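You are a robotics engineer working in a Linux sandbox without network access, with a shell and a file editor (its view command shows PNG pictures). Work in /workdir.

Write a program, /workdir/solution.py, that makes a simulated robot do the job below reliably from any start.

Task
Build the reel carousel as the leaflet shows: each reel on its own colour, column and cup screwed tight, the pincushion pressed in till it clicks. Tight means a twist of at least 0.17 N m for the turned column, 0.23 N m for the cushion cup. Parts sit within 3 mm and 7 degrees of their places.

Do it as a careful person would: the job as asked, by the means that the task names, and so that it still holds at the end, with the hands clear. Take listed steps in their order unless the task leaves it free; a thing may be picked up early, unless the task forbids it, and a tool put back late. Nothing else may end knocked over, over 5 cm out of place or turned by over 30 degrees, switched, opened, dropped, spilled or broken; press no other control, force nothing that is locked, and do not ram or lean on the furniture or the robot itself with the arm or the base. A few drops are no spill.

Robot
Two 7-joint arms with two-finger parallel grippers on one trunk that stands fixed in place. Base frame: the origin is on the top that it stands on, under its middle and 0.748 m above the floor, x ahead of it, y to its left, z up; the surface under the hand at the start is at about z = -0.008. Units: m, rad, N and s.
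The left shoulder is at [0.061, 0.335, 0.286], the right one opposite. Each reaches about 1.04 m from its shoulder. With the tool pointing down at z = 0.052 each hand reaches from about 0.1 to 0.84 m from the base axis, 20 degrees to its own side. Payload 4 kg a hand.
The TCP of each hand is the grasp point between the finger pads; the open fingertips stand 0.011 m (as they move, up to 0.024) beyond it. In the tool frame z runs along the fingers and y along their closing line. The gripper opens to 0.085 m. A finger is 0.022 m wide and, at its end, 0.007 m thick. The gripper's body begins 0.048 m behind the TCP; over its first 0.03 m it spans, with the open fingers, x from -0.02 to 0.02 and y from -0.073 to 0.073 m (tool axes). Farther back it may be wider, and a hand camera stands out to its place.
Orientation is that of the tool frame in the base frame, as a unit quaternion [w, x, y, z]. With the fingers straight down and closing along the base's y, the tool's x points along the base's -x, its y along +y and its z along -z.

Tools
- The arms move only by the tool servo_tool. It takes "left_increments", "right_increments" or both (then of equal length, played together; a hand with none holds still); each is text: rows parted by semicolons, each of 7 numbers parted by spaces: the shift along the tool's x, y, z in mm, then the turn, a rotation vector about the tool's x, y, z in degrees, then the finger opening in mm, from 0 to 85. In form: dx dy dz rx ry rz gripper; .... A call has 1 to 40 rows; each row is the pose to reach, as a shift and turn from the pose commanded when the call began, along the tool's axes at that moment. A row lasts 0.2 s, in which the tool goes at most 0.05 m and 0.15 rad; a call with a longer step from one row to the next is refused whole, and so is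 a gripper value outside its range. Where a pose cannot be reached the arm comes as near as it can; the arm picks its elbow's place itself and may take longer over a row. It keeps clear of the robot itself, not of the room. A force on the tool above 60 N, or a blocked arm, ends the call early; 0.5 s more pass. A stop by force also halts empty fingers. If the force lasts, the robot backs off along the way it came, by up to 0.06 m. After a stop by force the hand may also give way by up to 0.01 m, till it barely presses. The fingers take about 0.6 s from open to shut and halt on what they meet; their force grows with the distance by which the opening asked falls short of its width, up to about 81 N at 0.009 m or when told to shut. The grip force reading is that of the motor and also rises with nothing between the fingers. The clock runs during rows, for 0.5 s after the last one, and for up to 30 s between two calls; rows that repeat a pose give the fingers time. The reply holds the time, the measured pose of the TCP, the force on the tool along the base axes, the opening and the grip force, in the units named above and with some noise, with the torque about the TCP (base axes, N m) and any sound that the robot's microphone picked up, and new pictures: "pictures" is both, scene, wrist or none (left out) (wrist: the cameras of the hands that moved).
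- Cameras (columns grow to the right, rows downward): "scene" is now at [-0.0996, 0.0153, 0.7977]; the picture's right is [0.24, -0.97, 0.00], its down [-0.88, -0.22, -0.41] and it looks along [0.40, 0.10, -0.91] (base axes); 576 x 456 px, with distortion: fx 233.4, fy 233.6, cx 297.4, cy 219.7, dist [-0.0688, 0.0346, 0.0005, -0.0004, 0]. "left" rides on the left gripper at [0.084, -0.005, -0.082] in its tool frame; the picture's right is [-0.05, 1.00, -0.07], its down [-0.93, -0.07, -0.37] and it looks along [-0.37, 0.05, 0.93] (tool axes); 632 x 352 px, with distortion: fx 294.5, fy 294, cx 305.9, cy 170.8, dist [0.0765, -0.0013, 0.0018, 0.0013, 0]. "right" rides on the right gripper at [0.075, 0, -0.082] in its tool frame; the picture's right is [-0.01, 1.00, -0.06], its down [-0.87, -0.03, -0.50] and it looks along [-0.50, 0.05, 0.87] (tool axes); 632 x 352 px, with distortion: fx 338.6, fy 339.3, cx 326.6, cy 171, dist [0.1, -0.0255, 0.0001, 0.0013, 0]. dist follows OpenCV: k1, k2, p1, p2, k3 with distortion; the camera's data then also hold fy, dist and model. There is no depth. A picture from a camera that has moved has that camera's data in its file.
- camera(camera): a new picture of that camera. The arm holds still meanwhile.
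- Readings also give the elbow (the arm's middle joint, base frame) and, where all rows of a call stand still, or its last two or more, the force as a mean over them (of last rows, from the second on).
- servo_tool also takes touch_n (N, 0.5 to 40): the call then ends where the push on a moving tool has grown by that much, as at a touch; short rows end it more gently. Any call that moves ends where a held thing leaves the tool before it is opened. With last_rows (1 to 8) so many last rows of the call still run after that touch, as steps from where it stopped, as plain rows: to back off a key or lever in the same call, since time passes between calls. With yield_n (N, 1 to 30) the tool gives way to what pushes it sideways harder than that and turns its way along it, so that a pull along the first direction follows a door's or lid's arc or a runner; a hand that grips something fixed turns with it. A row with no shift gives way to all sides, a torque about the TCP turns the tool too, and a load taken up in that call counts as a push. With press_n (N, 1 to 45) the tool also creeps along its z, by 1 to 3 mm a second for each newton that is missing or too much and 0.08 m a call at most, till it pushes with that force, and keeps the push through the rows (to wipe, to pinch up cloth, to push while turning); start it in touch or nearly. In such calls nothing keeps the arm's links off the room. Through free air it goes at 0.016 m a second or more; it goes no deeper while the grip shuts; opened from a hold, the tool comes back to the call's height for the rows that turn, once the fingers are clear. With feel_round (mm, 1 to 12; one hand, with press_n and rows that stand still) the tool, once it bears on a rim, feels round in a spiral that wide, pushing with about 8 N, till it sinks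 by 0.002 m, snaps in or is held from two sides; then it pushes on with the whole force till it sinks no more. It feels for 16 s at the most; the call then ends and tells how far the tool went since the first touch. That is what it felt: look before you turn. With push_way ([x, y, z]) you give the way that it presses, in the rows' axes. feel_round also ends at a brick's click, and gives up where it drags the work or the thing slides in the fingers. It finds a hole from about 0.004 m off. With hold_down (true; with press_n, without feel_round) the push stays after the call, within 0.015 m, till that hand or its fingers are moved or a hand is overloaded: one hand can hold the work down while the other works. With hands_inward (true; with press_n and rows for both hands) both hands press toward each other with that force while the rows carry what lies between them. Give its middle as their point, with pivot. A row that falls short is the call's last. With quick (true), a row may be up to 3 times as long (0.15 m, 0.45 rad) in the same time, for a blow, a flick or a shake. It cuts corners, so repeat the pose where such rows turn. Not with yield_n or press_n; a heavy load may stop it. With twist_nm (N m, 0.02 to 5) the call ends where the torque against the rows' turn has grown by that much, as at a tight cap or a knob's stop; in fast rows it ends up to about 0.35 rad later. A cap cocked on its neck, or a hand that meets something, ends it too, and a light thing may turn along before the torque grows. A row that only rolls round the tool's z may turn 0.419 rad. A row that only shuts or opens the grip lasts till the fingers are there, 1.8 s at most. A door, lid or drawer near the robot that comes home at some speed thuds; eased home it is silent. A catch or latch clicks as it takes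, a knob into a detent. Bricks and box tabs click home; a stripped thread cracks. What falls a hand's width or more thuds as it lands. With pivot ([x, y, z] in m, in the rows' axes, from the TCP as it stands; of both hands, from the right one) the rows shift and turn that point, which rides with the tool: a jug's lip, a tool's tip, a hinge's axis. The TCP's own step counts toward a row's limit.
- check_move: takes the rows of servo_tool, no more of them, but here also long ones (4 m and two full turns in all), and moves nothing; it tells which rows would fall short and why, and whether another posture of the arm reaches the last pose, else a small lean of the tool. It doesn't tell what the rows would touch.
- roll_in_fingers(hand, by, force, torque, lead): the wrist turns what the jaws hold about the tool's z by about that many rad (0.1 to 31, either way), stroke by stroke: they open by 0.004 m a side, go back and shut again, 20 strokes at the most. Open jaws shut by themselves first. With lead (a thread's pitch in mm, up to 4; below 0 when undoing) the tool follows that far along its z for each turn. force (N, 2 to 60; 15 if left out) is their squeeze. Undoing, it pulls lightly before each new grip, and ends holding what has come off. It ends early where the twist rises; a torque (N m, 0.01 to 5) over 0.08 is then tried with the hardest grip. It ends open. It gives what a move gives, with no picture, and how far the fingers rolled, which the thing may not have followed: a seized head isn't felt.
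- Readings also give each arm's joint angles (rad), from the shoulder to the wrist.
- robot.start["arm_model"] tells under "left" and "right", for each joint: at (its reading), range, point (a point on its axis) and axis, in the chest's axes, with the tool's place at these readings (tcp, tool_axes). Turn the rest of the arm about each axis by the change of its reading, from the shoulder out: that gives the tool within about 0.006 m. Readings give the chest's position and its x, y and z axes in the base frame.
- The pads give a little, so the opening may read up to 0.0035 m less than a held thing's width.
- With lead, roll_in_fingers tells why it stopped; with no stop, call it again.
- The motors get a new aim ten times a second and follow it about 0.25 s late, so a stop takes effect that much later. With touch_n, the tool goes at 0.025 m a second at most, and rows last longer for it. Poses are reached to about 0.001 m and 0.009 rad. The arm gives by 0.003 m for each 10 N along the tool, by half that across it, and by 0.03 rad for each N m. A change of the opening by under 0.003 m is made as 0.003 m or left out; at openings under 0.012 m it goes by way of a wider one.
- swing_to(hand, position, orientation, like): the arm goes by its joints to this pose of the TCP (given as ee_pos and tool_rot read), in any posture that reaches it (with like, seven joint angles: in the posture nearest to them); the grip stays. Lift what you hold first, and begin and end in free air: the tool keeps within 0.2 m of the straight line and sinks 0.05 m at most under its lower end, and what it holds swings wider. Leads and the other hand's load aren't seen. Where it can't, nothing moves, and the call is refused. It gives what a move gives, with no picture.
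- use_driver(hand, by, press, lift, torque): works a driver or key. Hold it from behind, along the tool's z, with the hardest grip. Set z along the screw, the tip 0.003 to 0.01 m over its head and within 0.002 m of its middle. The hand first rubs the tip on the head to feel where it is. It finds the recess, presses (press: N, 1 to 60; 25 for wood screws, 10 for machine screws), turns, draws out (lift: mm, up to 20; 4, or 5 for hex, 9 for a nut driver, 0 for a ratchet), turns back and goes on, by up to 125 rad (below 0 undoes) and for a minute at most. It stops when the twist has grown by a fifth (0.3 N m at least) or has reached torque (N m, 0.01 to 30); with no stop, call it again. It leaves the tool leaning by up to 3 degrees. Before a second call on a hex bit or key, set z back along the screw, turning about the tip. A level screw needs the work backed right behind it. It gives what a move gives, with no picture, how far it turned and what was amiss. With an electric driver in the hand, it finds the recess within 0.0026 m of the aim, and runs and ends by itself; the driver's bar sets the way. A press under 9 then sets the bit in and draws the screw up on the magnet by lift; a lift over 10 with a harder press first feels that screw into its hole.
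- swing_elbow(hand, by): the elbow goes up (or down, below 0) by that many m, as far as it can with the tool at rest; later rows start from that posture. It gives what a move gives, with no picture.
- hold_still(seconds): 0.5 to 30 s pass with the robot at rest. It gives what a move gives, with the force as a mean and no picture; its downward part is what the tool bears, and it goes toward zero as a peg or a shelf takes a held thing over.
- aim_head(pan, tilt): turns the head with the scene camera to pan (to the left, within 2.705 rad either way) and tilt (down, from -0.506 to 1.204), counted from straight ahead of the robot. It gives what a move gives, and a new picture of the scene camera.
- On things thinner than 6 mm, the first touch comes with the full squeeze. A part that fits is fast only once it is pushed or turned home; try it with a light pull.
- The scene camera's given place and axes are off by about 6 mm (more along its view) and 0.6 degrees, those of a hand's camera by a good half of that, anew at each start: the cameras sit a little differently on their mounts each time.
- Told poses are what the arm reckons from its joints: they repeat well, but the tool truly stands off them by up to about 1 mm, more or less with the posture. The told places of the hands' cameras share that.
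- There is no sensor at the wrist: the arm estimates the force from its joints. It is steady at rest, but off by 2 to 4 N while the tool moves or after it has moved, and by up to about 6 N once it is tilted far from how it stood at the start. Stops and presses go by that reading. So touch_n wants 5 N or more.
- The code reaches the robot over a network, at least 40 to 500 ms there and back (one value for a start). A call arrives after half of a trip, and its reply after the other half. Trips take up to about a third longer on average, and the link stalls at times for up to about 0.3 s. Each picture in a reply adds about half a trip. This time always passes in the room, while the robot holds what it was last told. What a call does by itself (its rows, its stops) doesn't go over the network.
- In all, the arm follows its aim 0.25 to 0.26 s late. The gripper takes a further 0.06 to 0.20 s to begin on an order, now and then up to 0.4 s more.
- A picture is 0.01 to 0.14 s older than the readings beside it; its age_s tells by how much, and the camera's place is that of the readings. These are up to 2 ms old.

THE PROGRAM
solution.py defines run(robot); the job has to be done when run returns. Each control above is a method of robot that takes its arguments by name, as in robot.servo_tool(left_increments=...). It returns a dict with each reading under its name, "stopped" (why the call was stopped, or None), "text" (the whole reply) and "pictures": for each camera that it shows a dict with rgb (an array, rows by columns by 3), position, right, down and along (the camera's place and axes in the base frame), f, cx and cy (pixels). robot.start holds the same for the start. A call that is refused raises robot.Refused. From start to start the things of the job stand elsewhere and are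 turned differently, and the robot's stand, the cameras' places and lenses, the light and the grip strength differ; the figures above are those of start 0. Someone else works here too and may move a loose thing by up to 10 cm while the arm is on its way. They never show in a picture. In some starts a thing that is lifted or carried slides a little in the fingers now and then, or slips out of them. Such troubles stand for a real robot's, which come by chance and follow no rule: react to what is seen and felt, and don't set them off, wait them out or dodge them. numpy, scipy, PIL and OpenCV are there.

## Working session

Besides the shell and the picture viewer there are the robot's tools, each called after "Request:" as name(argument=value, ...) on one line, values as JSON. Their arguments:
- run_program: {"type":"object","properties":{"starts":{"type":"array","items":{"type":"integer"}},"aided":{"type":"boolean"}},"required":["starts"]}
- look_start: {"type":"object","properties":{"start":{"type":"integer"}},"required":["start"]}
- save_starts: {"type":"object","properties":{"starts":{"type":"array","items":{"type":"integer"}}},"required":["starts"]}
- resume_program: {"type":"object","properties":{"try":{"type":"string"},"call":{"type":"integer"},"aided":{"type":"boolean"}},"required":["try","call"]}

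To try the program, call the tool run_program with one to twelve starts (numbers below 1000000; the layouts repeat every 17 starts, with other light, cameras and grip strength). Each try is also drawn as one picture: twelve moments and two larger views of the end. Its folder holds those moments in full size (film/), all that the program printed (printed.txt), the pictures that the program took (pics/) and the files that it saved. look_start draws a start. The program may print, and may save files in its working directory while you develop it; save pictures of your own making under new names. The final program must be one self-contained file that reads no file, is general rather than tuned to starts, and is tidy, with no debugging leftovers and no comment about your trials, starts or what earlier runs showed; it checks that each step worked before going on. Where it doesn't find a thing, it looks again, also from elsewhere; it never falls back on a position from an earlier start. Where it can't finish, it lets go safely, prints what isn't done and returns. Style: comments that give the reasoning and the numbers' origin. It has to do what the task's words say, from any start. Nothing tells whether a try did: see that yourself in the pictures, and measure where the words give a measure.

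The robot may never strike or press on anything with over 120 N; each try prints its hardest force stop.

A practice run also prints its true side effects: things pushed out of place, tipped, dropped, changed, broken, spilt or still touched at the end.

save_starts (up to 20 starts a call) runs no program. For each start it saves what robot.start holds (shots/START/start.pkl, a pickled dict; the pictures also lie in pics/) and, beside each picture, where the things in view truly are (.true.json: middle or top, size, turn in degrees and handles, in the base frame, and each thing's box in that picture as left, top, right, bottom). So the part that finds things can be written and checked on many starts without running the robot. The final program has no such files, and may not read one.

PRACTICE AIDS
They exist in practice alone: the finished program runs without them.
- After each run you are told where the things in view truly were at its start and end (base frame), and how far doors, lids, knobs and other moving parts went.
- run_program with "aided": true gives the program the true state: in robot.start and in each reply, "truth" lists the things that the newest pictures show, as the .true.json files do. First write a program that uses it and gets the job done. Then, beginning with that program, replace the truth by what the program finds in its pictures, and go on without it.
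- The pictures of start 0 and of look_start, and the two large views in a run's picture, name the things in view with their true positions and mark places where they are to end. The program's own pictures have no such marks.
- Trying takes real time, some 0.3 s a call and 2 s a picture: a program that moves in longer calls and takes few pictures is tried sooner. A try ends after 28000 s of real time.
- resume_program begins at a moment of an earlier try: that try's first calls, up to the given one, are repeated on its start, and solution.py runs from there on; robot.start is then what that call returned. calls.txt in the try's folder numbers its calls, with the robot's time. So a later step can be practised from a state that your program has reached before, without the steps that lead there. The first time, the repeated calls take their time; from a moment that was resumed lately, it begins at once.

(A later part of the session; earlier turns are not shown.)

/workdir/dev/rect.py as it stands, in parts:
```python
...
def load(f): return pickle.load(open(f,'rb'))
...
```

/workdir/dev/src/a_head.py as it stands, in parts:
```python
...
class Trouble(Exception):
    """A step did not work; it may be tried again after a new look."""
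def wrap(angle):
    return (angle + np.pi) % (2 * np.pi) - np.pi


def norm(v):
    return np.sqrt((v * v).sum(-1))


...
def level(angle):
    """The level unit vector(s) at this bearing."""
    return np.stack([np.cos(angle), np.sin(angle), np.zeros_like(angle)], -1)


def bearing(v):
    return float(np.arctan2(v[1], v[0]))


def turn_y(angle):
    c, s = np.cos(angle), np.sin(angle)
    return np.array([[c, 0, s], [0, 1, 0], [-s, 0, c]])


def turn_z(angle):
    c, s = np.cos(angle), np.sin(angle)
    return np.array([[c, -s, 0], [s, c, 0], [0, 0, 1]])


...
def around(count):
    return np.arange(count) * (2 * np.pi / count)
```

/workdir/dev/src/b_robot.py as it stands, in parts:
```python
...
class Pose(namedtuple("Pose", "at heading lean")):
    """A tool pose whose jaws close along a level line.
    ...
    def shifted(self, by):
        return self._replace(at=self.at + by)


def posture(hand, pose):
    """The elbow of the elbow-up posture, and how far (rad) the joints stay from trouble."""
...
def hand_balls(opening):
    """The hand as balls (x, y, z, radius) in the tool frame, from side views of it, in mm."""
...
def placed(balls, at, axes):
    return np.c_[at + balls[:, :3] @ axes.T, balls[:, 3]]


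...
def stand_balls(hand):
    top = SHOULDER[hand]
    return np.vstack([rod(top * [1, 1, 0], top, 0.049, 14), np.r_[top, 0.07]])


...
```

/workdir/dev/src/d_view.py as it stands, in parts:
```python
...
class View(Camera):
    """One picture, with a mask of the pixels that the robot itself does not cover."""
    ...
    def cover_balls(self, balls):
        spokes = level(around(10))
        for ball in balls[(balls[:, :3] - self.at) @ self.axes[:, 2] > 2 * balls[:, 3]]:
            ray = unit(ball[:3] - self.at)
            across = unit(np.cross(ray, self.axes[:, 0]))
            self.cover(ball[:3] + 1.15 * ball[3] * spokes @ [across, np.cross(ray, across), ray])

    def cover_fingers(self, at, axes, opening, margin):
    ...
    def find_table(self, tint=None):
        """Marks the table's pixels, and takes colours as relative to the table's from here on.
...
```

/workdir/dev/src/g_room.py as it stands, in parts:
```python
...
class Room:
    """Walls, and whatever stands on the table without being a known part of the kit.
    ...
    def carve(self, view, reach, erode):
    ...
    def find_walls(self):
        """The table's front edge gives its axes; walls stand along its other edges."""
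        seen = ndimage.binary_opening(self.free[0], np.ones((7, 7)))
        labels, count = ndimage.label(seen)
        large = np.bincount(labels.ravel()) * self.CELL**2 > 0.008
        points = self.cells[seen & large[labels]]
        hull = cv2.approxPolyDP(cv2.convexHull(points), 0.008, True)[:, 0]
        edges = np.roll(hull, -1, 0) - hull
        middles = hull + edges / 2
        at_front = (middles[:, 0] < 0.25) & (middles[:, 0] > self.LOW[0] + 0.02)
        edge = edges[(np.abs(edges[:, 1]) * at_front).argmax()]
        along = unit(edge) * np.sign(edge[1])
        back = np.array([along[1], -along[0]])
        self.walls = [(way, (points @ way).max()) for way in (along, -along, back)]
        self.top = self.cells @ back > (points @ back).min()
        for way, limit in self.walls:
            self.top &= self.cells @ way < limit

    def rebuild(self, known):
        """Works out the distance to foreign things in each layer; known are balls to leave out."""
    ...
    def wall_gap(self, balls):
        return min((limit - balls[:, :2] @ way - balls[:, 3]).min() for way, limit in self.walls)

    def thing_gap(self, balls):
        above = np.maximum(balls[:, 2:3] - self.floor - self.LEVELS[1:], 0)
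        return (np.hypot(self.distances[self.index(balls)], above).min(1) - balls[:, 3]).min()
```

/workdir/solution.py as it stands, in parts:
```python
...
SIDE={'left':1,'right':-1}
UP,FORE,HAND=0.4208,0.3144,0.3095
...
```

View /workdir/dev/a.png

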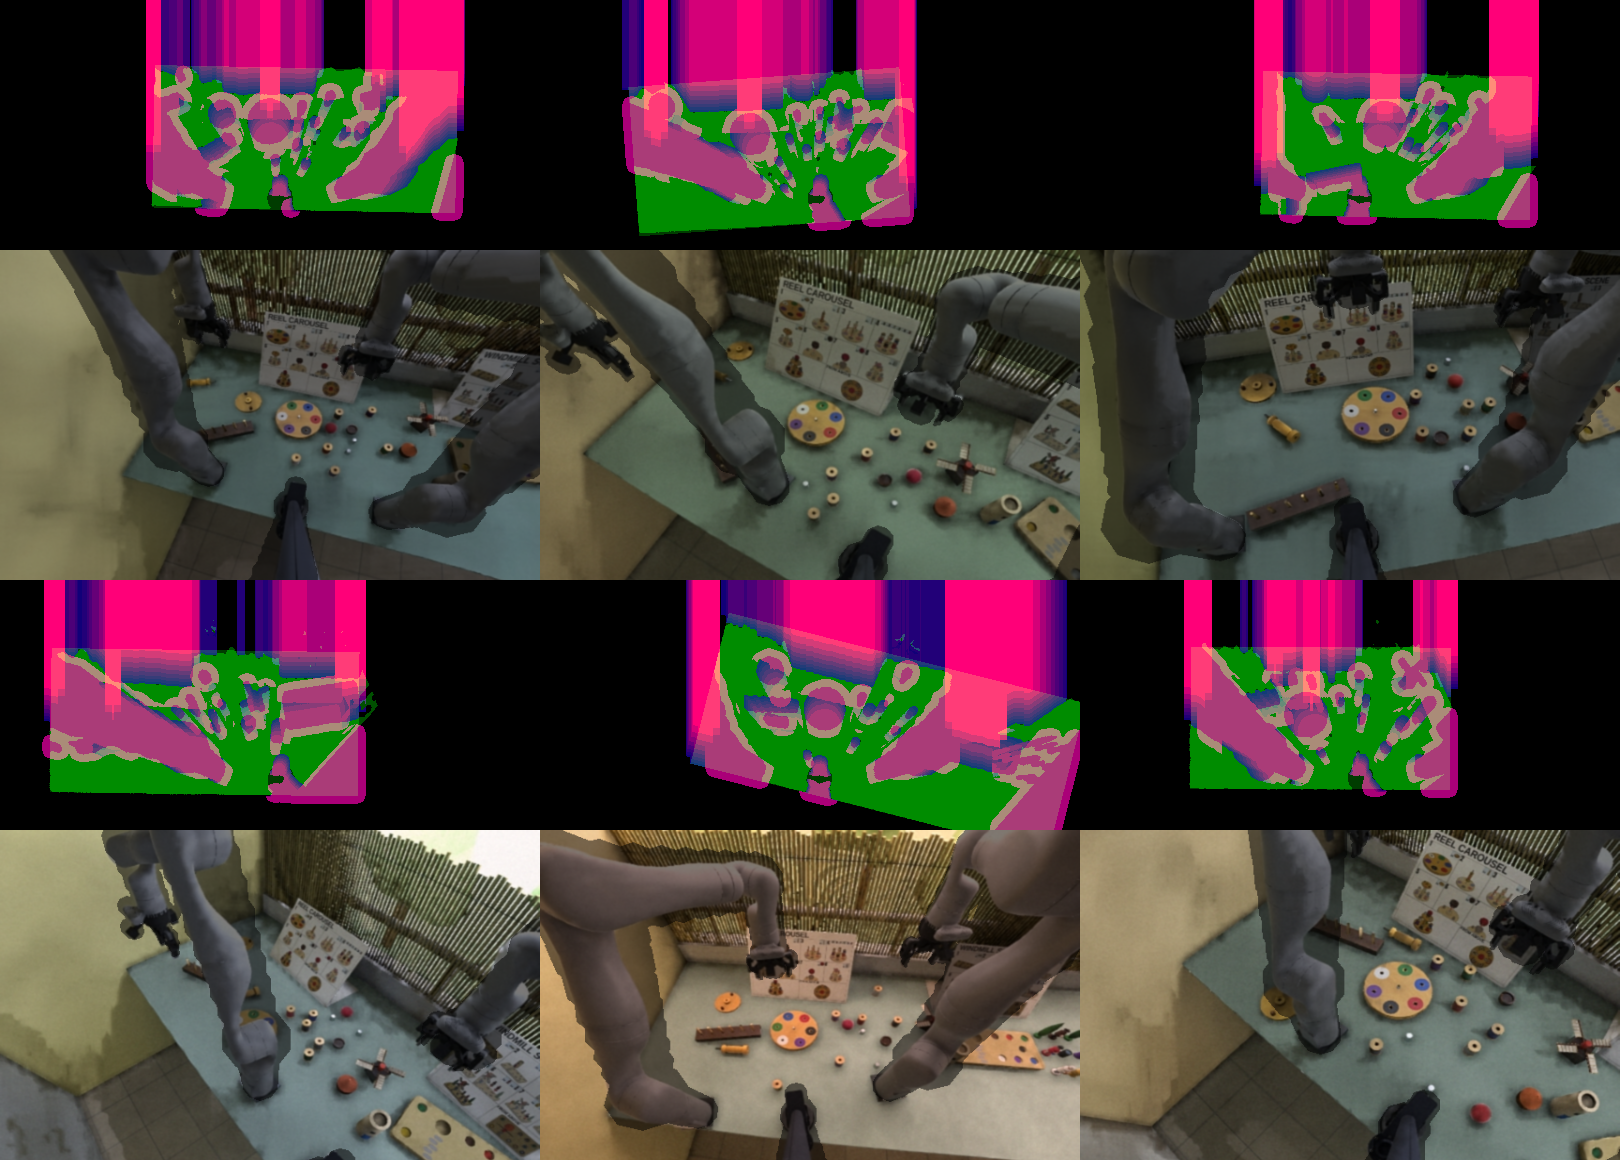

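```bash
cd /workdir/dev/src && cat > c_parts.py <<'E'
# ---------------------------------------------------------------- the kit

class Kind:
    """A part's shape in mm, at the kit's nominal size; z runs up from the middle of its foot.

    profile: (radius, z) corners of the turned body. pegs: (x, profile) of further bodies.
    marks: (x, y, radius, z) of holes and painted discs. bulk: (x, radius, z, z) cylinders
    that enclose it. paint: (z, z, material) of the body's faces. grip: (z, width) where the
    pads' lower ends close on it when it stands.
    """

    def __init__(self, name, profile, paint, grip=None, marks=(), pegs=(), bulk=None):
        self.name, self.paint, self.grip, self.marks = name, paint, grip, marks
        self.profile = np.array(profile, float)
        self.solids = [(0, self.profile)] + [(x, np.array(peg, float)) for x, peg in pegs]
        self.radius, self.height = self.profile.max(0)
        self.bulk = np.array(bulk or [(0, self.radius, 0, self.height)], float)


# The shapes are measured on rectified close pictures. The whole kit is larger or smaller
# by one factor, which the calibration finds.
RING, DISC, PEG_RING, HOLDER_PITCH = 66, 21, 44, 40
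PEG = [(6.3, 8), (6.3, 17), (4.5, 22)]
BASE = Kind("base", [(92, 0), (92, 22)], [(0, 22, "wood")], pegs=[(0, [(3.7, 22), (3.7, 34)])],
            marks=[(x, y, DISC, 22) for x, y, _ in RING * level(around(6))],
            bulk=[(0, 92, 0, 22), (0, 4, 22, 34)])
HOLDER = Kind("holder", [(25, 0), (25, 24)], [(0, 24, "brown")],
              bulk=[(HOLDER_PITCH * (k - 2.5), 29, 0, 24) for k in range(6)])
COLUMN = Kind("column", [(18, 0), (18, 14), (11, 22), (13.5, 32), (13.5, 76), (11, 85),
                         (16, 93), (15, 98)], [(0, 98, "wood")], grip=(76, 32),
              pegs=[(0, [(3, 98), (3, 124)])], bulk=[(0, 18, 0, 18), (0, 15, 0, 98), (0, 3, 0, 124)])
DOWEL = Kind("dowel", [(4, 0), (4, 64)], [(0, 64, "wood")], grip=(42, 8))
REEL = Kind("reel", [(16, 0), (16, 3), (15.3, 3.1), (15.3, 38.9), (16, 39), (16, 42)],
            [(0, 3, "wood"), (3, 39, "thread"), (39, 42, "wood")], grip=(16, 32),
            marks=[(0, 0, 5, 0), (0, 0, 5, 42)])
SHELF = Kind("shelf", [(56, 0), (56, 8)], [(0, 8, "wood")], grip=(10, 29),
             pegs=[(0, [(14.5, 8), (14.5, 22)]), (PEG_RING, PEG), (-PEG_RING, PEG)],
             marks=[(0, 0, 4.5, 22)],
             bulk=[(0, 56, 0, 8), (0, 14.5, 0, 22), (PEG_RING, 7, 0, 22), (-PEG_RING, 7, 0, 22)])
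CUP = Kind("cup", [(14, 0), (14, 6), (21, 10), (21, 26)], [(0, 26, "brown")], grip=(6, 42),
           marks=[(0, 0, 17, 26), (0, 0, 4, 0)])
CUSHION = Kind("cushion", [(16.5, 0), (16.5, 8), (22, 12), (23.5, 19), (22.3, 26), (19, 31),
                           (10, 35), (1, 36)], [(0, 8, "wood"), (8, 36, "red")], grip=(11, 47))
THIMBLE = Kind("thimble", [(9.7, 0), (8.3, 18), (7, 24)], [(0, 24, "steel")], grip=(3, 19))


class Part:
    """A thing of the kit: the middle of its foot, its axes (z up its length) and m per mm."""

    def __init__(self, kind, foot, axes, size):
        self.kind, self.foot, self.axes, self.size = kind, foot, axes, size
        self.colour = None
        self.seated = False

    @property
    def axis(self):
        return self.axes[:, 2]

    @property
    def yaw(self):
        return bearing(self.axes[:, 0])

    @property
    def upright(self):
        return self.axis[2] > 0.7

    @property
    def middle(self):
        return self.point(0, 0, self.kind.height / 2)

    def point(self, x, y, z):
        return self.foot + self.axes @ [x, y, z] * self.size

    def world(self, points):
        return self.foot + points @ self.axes.T * self.size

    def moved(self, shift, turn=np.eye(3)):
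        """A copy, turned about its middle and shifted."""
        middle = self.middle
        return Part(self.kind, middle + shift + turn @ (self.foot - middle), turn @ self.axes,
                    self.size)

    def carried(self, at, axes):
        """A copy in the base frame of a part that is given in this tool frame."""
        return Part(self.kind, at + axes @ self.foot, axes @ self.axes, self.size)

    def held(self, at, axes):
        """A copy in this tool frame."""
        return self.carried(-axes.T @ at, axes.T)

    def cylinders(self):
        """Rows of middle, axis, radius and half height."""
        x, radius, low, high = self.kind.bulk.T
        middles = self.world(np.c_[x, 0 * x, (low + high) / 2])
        return np.c_[middles, np.tile(self.axis, (len(x), 1)), radius * self.size,
                     (high - low) / 2 * self.size]

    def balls(self):
        """Small balls round the rims of its cylinders."""
        rims = [radius * level(around(6 + int(radius / 4))) + [x, 0, z]
                for x, radius, low, high in self.kind.bulk for z in (low, (low + high) / 2, high)]
        points = self.world(np.vstack(rims))
        return np.c_[points, np.full(len(points), MM)]


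def cylinder_gap(balls, cylinders):
    offset = balls[:, None, :3] - cylinders[:, :3]
    along = (offset * cylinders[:, 3:6]).sum(-1)
    out = np.sqrt(np.maximum((offset**2).sum(-1) - along**2, 0)) - cylinders[:, 6]
    past = np.abs(along) - cylinders[:, 7]
    apart = np.hypot(np.maximum(out, 0), np.maximum(past, 0)) + np.minimum(np.maximum(out, past), 0)
    return (apart - balls[:, 3:]).min(initial=1.0)


E
cat > h_arm.py <<'E'
# ---------------------------------------------------------------- moving

class Link:
    """The robot and its newest readings."""

    def __init__(self, robot):
        self.robot, self.readings = robot, robot.start

    def call(self, control, **arguments):
        try:
            reply = getattr(self.robot, control)(**arguments)
        except self.robot.Refused as refusal:
            raise Trouble(f"{control} was refused: {refusal}") from None
        if "left_ee_pos" in reply:
            self.readings = reply
        return reply


class Arm:
    """One arm: its readings, its camera's calibration and what it holds."""

    # A little under a row's limits, as rows count from the commanded pose, not the measured one.
    ROW_SHIFT, ROW_TURN = 0.044, 0.135

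    def __init__(self, link, hand):
        self.link, self.hand = link, hand
        self.opening = min(self.width, WIDE_OPEN)
        self.correction = np.zeros(6)
        self.calibrated = False
        self.load = None

    def reading(self, name):
        return np.array(self.link.readings[f"{self.hand}_{name}"])

    @property
    def at(self):
        return self.reading("ee_pos")

    @property
    def axes(self):
        return Rotation.from_quat(np.roll(self.reading("tool_rot"), -1)).as_matrix()

    @property
    def width(self):
        return float(self.reading("width"))

    @property
    def pose(self):
        x, y, z = self.axes.T
        return Pose(self.at, np.arctan2(y[0], -y[1]), np.arctan2(-x[2], -z[2]))

    def balls(self):
        elbow, wrist = self.reading("elbow"), self.pose.wrist
        return np.vstack([stand_balls(self.hand), rod(SHOULDER[self.hand], elbow, 0.06, 10),
                          rod(elbow, wrist, 0.055, 8),
                          placed(hand_balls(min(self.width, WIDE_OPEN)), self.at, self.axes)])

    def rows(self, rows, **options):
        """Plays rows of shift and rotation vector in the tool's axes, at the present opening."""
        text = ";".join(" ".join(f"{value:.3f}" for value in
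                                 (*np.divide(row[:3], MM), *np.degrees(row[3:]), self.opening / MM))
                        for row in rows)
        reply = self.link.call("servo_tool", **{f"{self.hand}_increments": text}, **options)
        if "out of reach" in reply["text"]:
            raise Trouble(reply["text"].splitlines()[-1])
        return reply

    def play(self, poses, rest=0, **options):
        """Goes through poses that lie a row apart; returns why it was stopped, or None."""
        poses = list(poses) + [poses[-1]] * rest
        for first in range(0, len(poses), 40):
            at, axes = self.at, self.axes
            rows = [np.r_[(pose.at - at) @ axes, Rotation.from_matrix(axes.T @ pose.axes).as_rotvec()]
                    for pose in poses[first:first + 40]]
            stopped = self.rows(rows, **options)["stopped"]
            if stopped:
                return stopped
        return None

    def straight(self, goal, step=ROW_SHIFT, **options):
        start = self.pose
        turn, tip = wrap(goal.heading - start.heading), goal.lean - start.lean
        count = int(max(norm(goal.at - start.at) / step, np.hypot(turn, tip) / self.ROW_TURN)) + 1
        return self.play([Pose(start.at + (goal.at - start.at) * f, start.heading + turn * f,
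                               start.lean + tip * f) for f in np.arange(1, count + 1) / count],
                         **options)

    def grip(self, opening):
        self.opening = float(np.clip(opening, 0, WIDE_OPEN))
        self.rows([np.zeros(6)])

    def sweep(self, start, goal):
        """Poses a row apart, with the wrist on an arc round the shoulder.

        The heading is counted from the arm's own bearing, so the wrist never has to roll
        through the end of its range.
        """
        shoulder = SHOULDER[self.hand]

        def polar(pose):
            reach = pose.wrist - shoulder
            return np.array([norm(reach[:2]), bearing(reach), pose.at[2],
                             wrap(pose.heading - bearing(reach)), pose.lean])

        def plain(radius, swing, height, roll, lean):
            at = shoulder + radius * level(swing) - WRIST_TO_TCP * np.sin(lean) * level(swing + roll)
            return Pose(np.r_[at[:2], height], swing + roll, lean)

        count = 1
        while True:
            poses = [plain(*values) for values in np.linspace(polar(start), polar(goal), count + 1)]
            excess = max(max(norm(b.at - a.at) / self.ROW_SHIFT,
                             np.hypot(b.heading - a.heading, b.lean - a.lean) / self.ROW_TURN)
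                         for a, b in zip(poses, poses[1:]))
            if excess <= 1:
                return poses[1:] if excess > 0.02 else []
            count = max(count + 1, int(count * excess))


class Mover:
    """Plans and makes the arms' moves through free air."""

    ROOMY = 0.022

    def __init__(self, link, room, parts):
        self.link, self.room, self.parts = link, room, parts
        self.arms = {hand: Arm(link, hand) for hand in SIDE}

    def other(self, arm):
        return next(other for other in self.arms.values() if other is not arm)

    def rest_pose(self, arm):
        """High over the leaflets, and swung outward as far as the wall allows."""
        for swing in np.radians(np.arange(75, -40, -10)) * SIDE[arm.hand]:
            at = SHOULDER[arm.hand] * [1, 1, 0] + 0.3 * level(swing) + 0.36 * UP
            pose = Pose(at, swing, 0.0)
            if self.room.wall_gap(placed(hand_balls(WIDE_OPEN), at, pose.axes)) > 0.04:
                break
        return pose

    def gauge(self, arm, opening, load=None, skip=(), alone=False):
        """A function that gives the least gap round the arm at a pose, -1 where it can't be had.

        The other arm is taken to be at rest, or where it is if this one moves alone.
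        """
        other = self.other(arm)
        if alone:
            body = other.balls()
        else:
            rest = self.rest_pose(other)
            elbow = posture(other.hand, rest)[0]
            body = np.vstack([stand_balls(other.hand), rod(SHOULDER[other.hand], elbow, 0.06, 10),
                              rod(elbow, rest.wrist, 0.055, 8), rod(rest.wrist, rest.at, 0.08, 6)])
        body = np.vstack([body, MAST])
        stand = stand_balls(arm.hand)
        own = hand_balls(opening)
        own = np.vstack([own, load.balls()]) if load else own
        cylinders = np.vstack([np.zeros((0, 8))] + [part.cylinders() for part in self.parts
                                                    if part not in skip])
        # The fingertips and the load may come right down to the table; the rest may not.
        bulky = own[:, 3] > 0.01

        def least_gap(pose):
            elbow, slack = posture(arm.hand, pose)
            if slack < 0.1:
                return -1.0
            hand = placed(own, pose.at, pose.axes)
            upper = rod(SHOULDER[arm.hand], elbow, 0.05, 9)
            whole = np.vstack([hand, upper[3:], rod(elbow, pose.wrist, 0.06, 6)])
            return min(self.room.wall_gap(whole), self.room.thing_gap(whole) + 0.004,
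                       cylinder_gap(hand, cylinders), gap(whole, body),
                       gap(hand, np.vstack([stand, upper])),
                       (hand[bulky, 2] - hand[bulky, 3]).min() - self.room.floor)

        return least_gap

    def route(self, arm, goal, gauge):
        """Up, across and down, as low as leaves room; if need be with the hand drawn in."""
        start = arm.pose
        ends = gauge(start), gauge(goal)
        best, best_gap = None, -np.inf
        for drawn_in in (False, True):
            for height in np.arange(max(start.at[2], goal.at[2]), 0.45, 0.035):
                stops = [start] + [pose.shifted((height - pose.at[2]) * UP) for pose in (start, goal)]
                if drawn_in:
                    stops[1:] = [start.shifted(min(height - start.at[2], 0.09) * UP),
                                 *(self.drawn_in(arm, pose) for pose in stops[1:]),
                                 goal.shifted(min(height - goal.at[2], 0.09) * UP)]
                poses = [pose for a, b in zip(stops, stops[1:] + [goal]) for pose in arm.sweep(a, b)]
                spare = 1.0
                for pose in poses:
                    # Near its ends a route cannot be roomier than the ends are themselves.
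                    need = min([self.ROOMY] + [end - 0.004 + 0.15 * norm(pose.at[:2] - stop.at[:2])
                                               for end, stop in zip(ends, (start, goal))
                                               if norm(pose.at[:2] - stop.at[:2]) < 0.12])
                    spare = min(spare, gauge(pose) - need)
                    if spare < best_gap:
                        break
                if spare >= 0:
                    return poses or [goal]
                if spare > best_gap:
                    best, best_gap = poses, spare
        if best_gap < 0.004 - self.ROOMY:
            raise Trouble(f"the {arm.hand} hand finds no free way")
        return best

    def travel(self, arm, goal, rest=0, alone=False):
        if not alone:
            self.park(self.other(arm))
        gauge = self.gauge(arm, max(arm.opening, min(arm.width, WIDE_OPEN)), arm.load, alone=alone)
        stopped = arm.play(self.route(arm, goal, gauge), rest)
        if stopped:
            raise Trouble(f"the {arm.hand} hand was stopped on its way: {stopped}")
        # The plans count on the elbow being up; the arm lets it drift as the wrist rolls.
        off = posture(arm.hand, goal)[0] - arm.reading("elbow")
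        if norm(off) > 0.13:
            self.link.call("swing_elbow", hand=arm.hand, by=float(off[2]))

    def park(self, arm):
        rest = self.rest_pose(arm)
        if norm(arm.at - rest.at) > 0.06:
            self.travel(arm, rest, alone=True)


E
cd /workdir; python3 - <<'E'
s=open('dev/src/g_room.py').read()
s=s.replace("labels, count = ndimage.label(seen)","labels = ndimage.label(seen)[0]")
open('dev/src/g_room.py','w').write(s)
E
cat > dev/collect.py <<'E'
import pickle,time
def run(robot):
    link=Link(robot); room=Room(); parts=[]; M=Mover(link,room,parts); tints={}; truth={}; n=[0]
    rng=np.random.default_rng(int(abs(robot.start['left_ee_pos'][2])*1e4))
    def view(cam,reply,tag):
        for t in reply['truth']: truth[(t['name'],)+tuple(t['centre'])]=t
        v=View(reply['pictures'][cam],np.zeros(6))
        for a in M.arms.values():
            if a.hand==cam: v.cover_fingers(a.at,a.axes,min(a.width,.085),0.004); v.cover_balls(stand_balls(cam))
            else: v.cover_balls(a.balls())
        v.cover_balls(MAST); v.find_table(tints.get(cam)); tints.setdefault(cam,v.table_tint)
        if tag in('scene','survey'): room.carve(v,2 if cam=='scene' else 0.6,2)
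        pickle.dump(dict(reply['pictures'][cam],cam=cam,state={k:v for k,v in link.readings.items() if k not in('pictures','truth','arm_model')},truth=reply['truth']),open(f'{n[0]:02d}_{tag}.pkl','wb')); n[0]+=1
    def go(a,p,rest=0):
        t=time.process_time();c=link.readings['clock']
        M.travel(a,p,rest); print(a.hand,p.at.round(2),round(p.heading,2),round(p.lean,2),'err',((a.at-p.at)*1000).round(1),'elbow',round(norm(posture(a.hand,p)[0]-a.reading('elbow')),3),'cpu',round(time.process_time()-t,2),'dt',round(link.readings['clock']-c,1))
    view('scene',robot.start,'scene'); pan=robot.start['head pan, tilt'][0]
    view('scene',link.call('aim_head',pan=-0.5,tilt=1.1),'scene'); room.find_walls(); room.rebuild(MAST[:0])
    for a in sorted(M.arms.values(),key=lambda a:-a.at[1]*SIDE[a.hand]): M.park(a)
    view('scene',link.call('aim_head',pan=pan,tilt=1.1),'scene'); room.find_walls(); room.rebuild(MAST[:0])
    B=np.array([t for t in truth.values() if t['name']=='carousel base'][0]['centre'])
    for a in M.arms.values():
        g=M.gauge(a,0.085)
        for dy in(0.38,0.15,-0.1,-0.35):
            T=np.array([0.3,B[1]+dy,0])
            if T[1]*SIDE[a.hand]<-0.05: continue
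            C=[Pose(T+0.03*level(h)+z*UP+[dx,0,0],h,0.) for z in(0.26,0.35) for dx in(0,0.07) for h in rng.permutation(around(12))]
            C=[p for p in C if g(p)>0.025 and abs(wrap(p.heading-a.pose.heading))<1.6]
            if C: go(a,C[0]); view(a.hand,link.call('camera',camera=a.hand),'survey'); room.rebuild(MAST[:0])
    K={'carousel base':BASE,'reel dowel':DOWEL,'cotton reel':REEL,'thimble shelf':SHELF,'steel thimble':THIMBLE,'turned column':COLUMN,'cushion cup':CUP,'pincushion':CUSHION,'dowel holder':HOLDER}
    size=[t for t in truth.values() if t['name']=='carousel base'][0]['size'][0]/184
    for t in truth.values():
        for k,kind in K.items():
            if k in t['name']:
                R=turn_z(np.radians(t['yaw']))@turn_y(np.radians(t['tilt'])); parts.append(Part(kind,np.array(t['centre'])-R[:,2]*kind.height/2*size,R,size)); parts[-1].colour=t['name']
    room.rebuild(np.vstack([p.cylinders()[:,[0,1,2,6]] for p in parts]))
    pickle.dump(truth,open('truth.pkl','wb'))
    jobs=[]
    want=[p for p in parts if p.kind in(COLUMN,SHELF,CUP,CUSHION,THIMBLE)]+[p for p in parts if p.kind is DOWEL][:1]+list(rng.permutation([p for p in parts if p.kind is REEL])[:3])
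    for p in want:
        C=[]
        for a in M.arms.values():
            g=M.gauge(a,0.085)
            for lean in(0,0.5):
                for h in around(8):
                    q=Pose(p.middle*[1,1,0]+UP*(0.11 if p.kind is DOWEL else 0.085),h,lean)
                    if g(q)>0.015: C.append((lean+0.2*abs(wrap(h-bearing(q.wrist-SHOULDER[a.hand])))+0.2*rng.random()+0.5*norm(q.at-SHOULDER[a.hand]),a.hand,q,p.kind.name))
        if C: jobs.append(min(C,key=lambda c:c[0])[1:])
        else: print('no look',p.colour)
    a=min(M.arms.values(),key=lambda a:abs(norm(B[:2]-SHOULDER[a.hand][:2])-0.45)); g=M.gauge(a,0.085); b=bearing(B-SHOULDER[a.hand])
    cal=[]
    for h,lean,d in((-1.9,0,0.25),(-0.9,-0.4,0.24),(0,0,0.33),(0.9,0.35,0.25),(1.9,0,0.25)):
        R=Pose(B,b+h,lean).axes; q=Pose(B-R@(np.array([0.08,0,-0.082])+d*np.array([-0.33,0,0.94])),b+h,lean)
        if g(q)>0.015: cal.append((a.hand,q,'calib'))
    jobs.sort(key=lambda j:(j[0]==a.hand,j[1].at[1]))
    for h,q,tag in jobs+cal:
        try: go(M.arms[h],q,1)
        except Trouble as e: print('TROUBLE',e); continue
        view(h,link.call('camera',camera=h),tag)
    pickle.dump(truth,open('truth.pkl','wb')); print('cpu',time.process_time())
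E
cat dev/src/{a,b,c,d,g,h}_*.py dev/collect.py > solution.py
```

```text
(no output)
```

Request:
run_program(starts=[1,14], aided=true)

```text
start 1: the program ran to its end; ended at 103 s after 43 calls; force stops 0; side effects: none; picture: runs/009_start1/film.png
truly, at the start (base frame, m): carousel base middle [0.311, 0.34, 0.01], turned -104.0 degrees; reel dowel middle [0.112, 0.618, 0.03], turned 113.0 degrees; red cotton reel middle [0.284, 0.146, 0.014], turned 41.0 degrees; reel dowel middle [0.094, 0.585, 0.03], turned 45.0 degrees; blue cotton reel middle [0.393, 0.11, 0.014], turned 40.0 degrees; reel dowel middle [0.076, 0.551, 0.03], turned -69.0 degrees; green cotton reel middle [0.047, 0.17, 0.014], turned 117.0 degrees; reel dowel middle [0.057, 0.518, 0.03], turned -73.0 degrees; white cotton reel middle [0.11, 0.151, 0.014], turned 161.0 degrees; reel dowel middle [0.039, 0.484, 0.03], turned -39.0 degrees; purple cotton reel middle [0.176, 0.197, 0.014], turned 119.0 degrees; reel dowel middle [0.021, 0.451, 0.03], turned 87.0 degrees; black cotton reel middle [0.408, 0.001, 0.014], turned -89.0 degrees; thimble shelf middle [0.447, 0.777, 0.004], turned 126.0 degrees; steel thimble middle [0.112, 0.241, 0.005], turned -24.0 degrees; steel thimble middle [0.191, 0.007, 0.005], turned 98.0 degrees
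truly, at the end (base frame, m): carousel base middle [0.311, 0.34, 0.01], turned -104.0 degrees; reel dowel middle [0.112, 0.618, 0.03], turned 113.0 degrees; red cotton reel middle [0.284, 0.146, 0.014], turned 41.0 degrees; blue cotton reel middle [0.393, 0.11, 0.014], turned 40.0 degrees; green cotton reel middle [0.047, 0.17, 0.014], turned 117.0 degrees; reel dowel middle [0.057, 0.518, 0.03], turned -73.0 degrees; white cotton reel middle [0.11, 0.151, 0.014], turned 161.0 degrees; reel dowel middle [0.039, 0.484, 0.03], turned -39.0 degrees; purple cotton reel middle [0.176, 0.197, 0.014], turned 119.0 degrees; reel dowel middle [0.021, 0.451, 0.03], turned 87.0 degrees; black cotton reel middle [0.408, 0.001, 0.014], turned -89.0 degrees; thimble shelf middle [0.447, 0.777, 0.004], turned 126.0 degrees; steel thimble middle [0.112, 0.241, 0.005], turned -24.0 degrees; steel thimble middle [0.191, 0.007, 0.005], turned 98.0 degrees; cushion cup middle [0.239, 0.063, 0.006], turned 87.0 degrees; red pincushion middle [0.294, -0.001, 0.011], turned 67.0 degrees
left [0.32 0.75 0.26] 1.05 0.0 err [ 0.1 -0.8 -1.2] elbow 0.014 cpu 0.01 dt 2.8
left [0.33 0.5  0.26] 0.52 0.0 err [ 0.8 -0.3 -0.6] elbow 0.015 cpu 0.01 dt 3.0
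left [0.33 0.26 0.26] 0.52 0.0 err [-0.6  0.7  1.3] elbow 0.002 cpu 0.01 dt 2.7
left [0.33 0.01 0.26] 0.52 0.0 err [-0.6 -0.3  0.3] elbow 0.096 cpu 0.01 dt 2.8
right [ 0.33 -0.01  0.26] 0.0 0.0 err [ 2.2 -0.3  2.7] elbow 0.013 cpu 0.04 dt 11.8
no look thimble shelf
right [ 0.29 -0.    0.08] 1.57 0 err [ 0.6 -1.3 -0.4] elbow 0.019 cpu 0.01 dt 4.9
right [0.41 0.   0.08] 0.79 0 err [ 0.   0.2 -0.7] elbow 0.018 cpu 0.01 dt 2.6
right [0.11 0.15 0.08] 0.79 0 err [-0.2  0.5 -1.2] elbow 0.024 cpu 0.01 dt 3.1
right [0.18 0.2  0.08] 1.57 0 err [0.7 0.2 0.9] elbow 0.015 cpu 0.01 dt 2.8
left [0.19 0.01 0.08] 5.5 0 err [-1.3 -0.6  2.1] elbow 0.061 cpu 0.06 dt 17.6
left [0.24 0.06 0.08] 5.5 0 err [ 0.3  0.2 -0.2] elbow 0.061 cpu 0.01 dt 2.0
left [0.11 0.24 0.08] 5.5 0.5 err [-0.2  0.6  0.3] elbow 0.079 cpu 0.01 dt 2.5
left [0.11 0.62 0.11] 0.79 0.5 err [1.5 0.1 0. ] elbow 0.046 cpu 0.05 dt 5.6
left [0.3  0.75 0.08] 1.57 0 err [ 0.4 -0.6  0.6] elbow 0.063 cpu 0.01 dt 3.1
left [0.31 0.34 0.16] -1.86 0 err [-0.3 -0.1  0.9] elbow 0.025 cpu 0.03 dt 7.0
left [0.34 0.34 0.24] 0.04 0 err [-0.1  0.8 -0.9] elbow 0.011 cpu 0.02 dt 4.8
left [0.34 0.38 0.15] 0.94 0.35 err [-0.  -0.5  0.6] elbow 0.039 cpu 0.01 dt 3.3
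left [0.31 0.34 0.16] 1.94 0 err [ 0.2  0.3 -0.5] elbow 0.01 cpu 0.01 dt 3.2
cpu 2.578866876

start 14: the program crashed; ended at 18 s after 4 calls; force stops 0; side effects: none; picture: runs/009_start14/film.png
truly, at the start (base frame, m): carousel base middle [0.176, 0.527, 0.008], turned -72.0 degrees; reel dowel middle [0.165, 0.981, 0.029], turned -125.0 degrees; red cotton reel middle [0.339, 0.502, 0.012], turned 9.0 degrees; reel dowel middle [0.178, 0.943, 0.029], turned 120.0 degrees; blue cotton reel middle [0.392, 0.433, 0.012], turned -26.0 degrees; reel dowel middle [0.192, 0.905, 0.029], turned 120.0 degrees; green cotton reel middle [0.259, 0.311, 0.012], turned 11.0 degrees; reel dowel middle [0.206, 0.867, 0.029], turned 3.0 degrees; white cotton reel middle [0.319, 0.324, 0.012], turned 168.0 degrees; reel dowel middle [0.219, 0.829, 0.029], turned 145.0 degrees; purple cotton reel middle [0.307, 0.779, 0.012], turned 81.0 degrees; reel dowel middle [0.233, 0.791, 0.029], turned -84.0 degrees; black cotton reel middle [0.34, 0.413, 0.012], turned 66.0 degrees; thimble shelf middle [0.454, 1.001, 0.002], turned -23.0 degrees; steel thimble middle [0.478, 0.271, 0.003], turned -109.0 degrees; steel thimble middle [0.453, 0.384, 0.003], turned 35.0 degrees
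truly, at the end (base frame, m): carousel base middle [0.176, 0.527, 0.008], turned -72.0 degrees; reel dowel middle [0.165, 0.981, 0.029], turned -125.0 degrees; red cotton reel middle [0.339, 0.502, 0.012], turned 9.0 degrees; reel dowel middle [0.178, 0.943, 0.029], turned 120.0 degrees; blue cotton reel middle [0.392, 0.433, 0.012], turned -26.0 degrees; reel dowel middle [0.192, 0.905, 0.029], turned 120.0 degrees; green cotton reel middle [0.259, 0.311, 0.012], turned 11.0 degrees; reel dowel middle [0.206, 0.867, 0.029], turned 3.0 degrees; white cotton reel middle [0.319, 0.324, 0.012], turned 168.0 degrees; reel dowel middle [0.219, 0.829, 0.029], turned 145.0 degrees; purple cotton reel middle [0.307, 0.779, 0.012], turned 81.0 degrees; reel dowel middle [0.233, 0.791, 0.029], turned -84.0 degrees; black cotton reel middle [0.34, 0.413, 0.012], turned 66.0 degrees; thimble shelf middle [0.454, 1.001, 0.002], turned -23.0 degrees; steel thimble middle [0.478, 0.271, 0.003], turned -109.0 degrees; steel thimble middle [0.453, 0.384, 0.003], turned 35.0 degrees
Traceback (most recent call last):
  File "solution.py", line 704, in run
    if C: go(a,C[0]); view(a.hand,link.call('camera',camera=a.hand),'survey'); room.rebuild(MAST[:0])
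          ~~^^^^^^^^
  File "solution.py", line 691, in go
    M.travel(a,p,rest); print(a.hand,p.at.round(2),round(p.heading,2),round(p.lean,2),'err',((a.at-p.at)*1000).round(1),'elbow',round(norm(posture(a.hand,p)[0]-a.reading('elbow')),3),'cpu',round(time.process_time()-t,2),'dt',round(link.readings['clock']-c,1))
    ~~~~~~~~^^^^^^^^^^
  File "solution.py", line 662, in travel
    stopped = arm.play(self.route(arm, goal, gauge), rest)
                       ~~~~~~~~~~^^^^^^^^^^^^^^^^^^
  File "solution.py", line 637, in route
    stops[1:] = [start.shifted(min(height - start.at[2], 0.09) * UP),
                ^^^^^^^^^^^^^^^^^^^^^^^^^^^^^^^^^^^^^^^^^^^^^^^^^^^^^
  File "solution.py", line 638, in <genexpr>
    *(self.drawn_in(arm, pose) for pose in stops[1:]),
      ^^^^^^^^^^^^^
AttributeError: 'Mover' object has no attribute 'drawn_in'
```

```bash
cd /workdir; ls runs; ls -l --time-style=full-iso runs/009*/film.png runs/010*/film.png
```

```text
002_start1
003_start0
004_start17
005_start17
006_start17
007_start17
008_start17
009_start1
009_start14
-rw-r--r-- 1 agent agent 1450616 1970-01-01 00:00:00.000000000 +0000 runs/009_start1/film.png
-rw-r--r-- 1 agent agent 1203467 1970-01-01 00:00:00.000000000 +0000 runs/009_start14/film.pngls: cannot access 'runs/010*/film.png': No such file or directory
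```

```bash
cd /workdir; python3 - <<'E'
s=open('dev/src/h_arm.py').read()
s=s.replace('''    def route(self, arm, goal, gauge):''','''    @staticmethod
    def drawn_in(arm, pose):
        shoulder = SHOULDER[arm.hand]
        at = shoulder + 0.32 * level(bearing(pose.wrist - shoulder))
        return Pose(np.r_[at[:2], pose.at[2]], pose.heading, 0.0)

    def route(self, arm, goal, gauge):''')
open('dev/src/h_arm.py','w').write(s)
s=open('dev/collect.py').read()
s=s.replace("def run(robot):","def run(robot):\n    import sys; sys.stdout=open('log.txt','w',buffering=1)")
open('dev/collect.py','w').write(s)
E
cat dev/src/{a,b,c,d,g,h}_*.py dev/collect.py > solution.py
```

```text
(no output)
```

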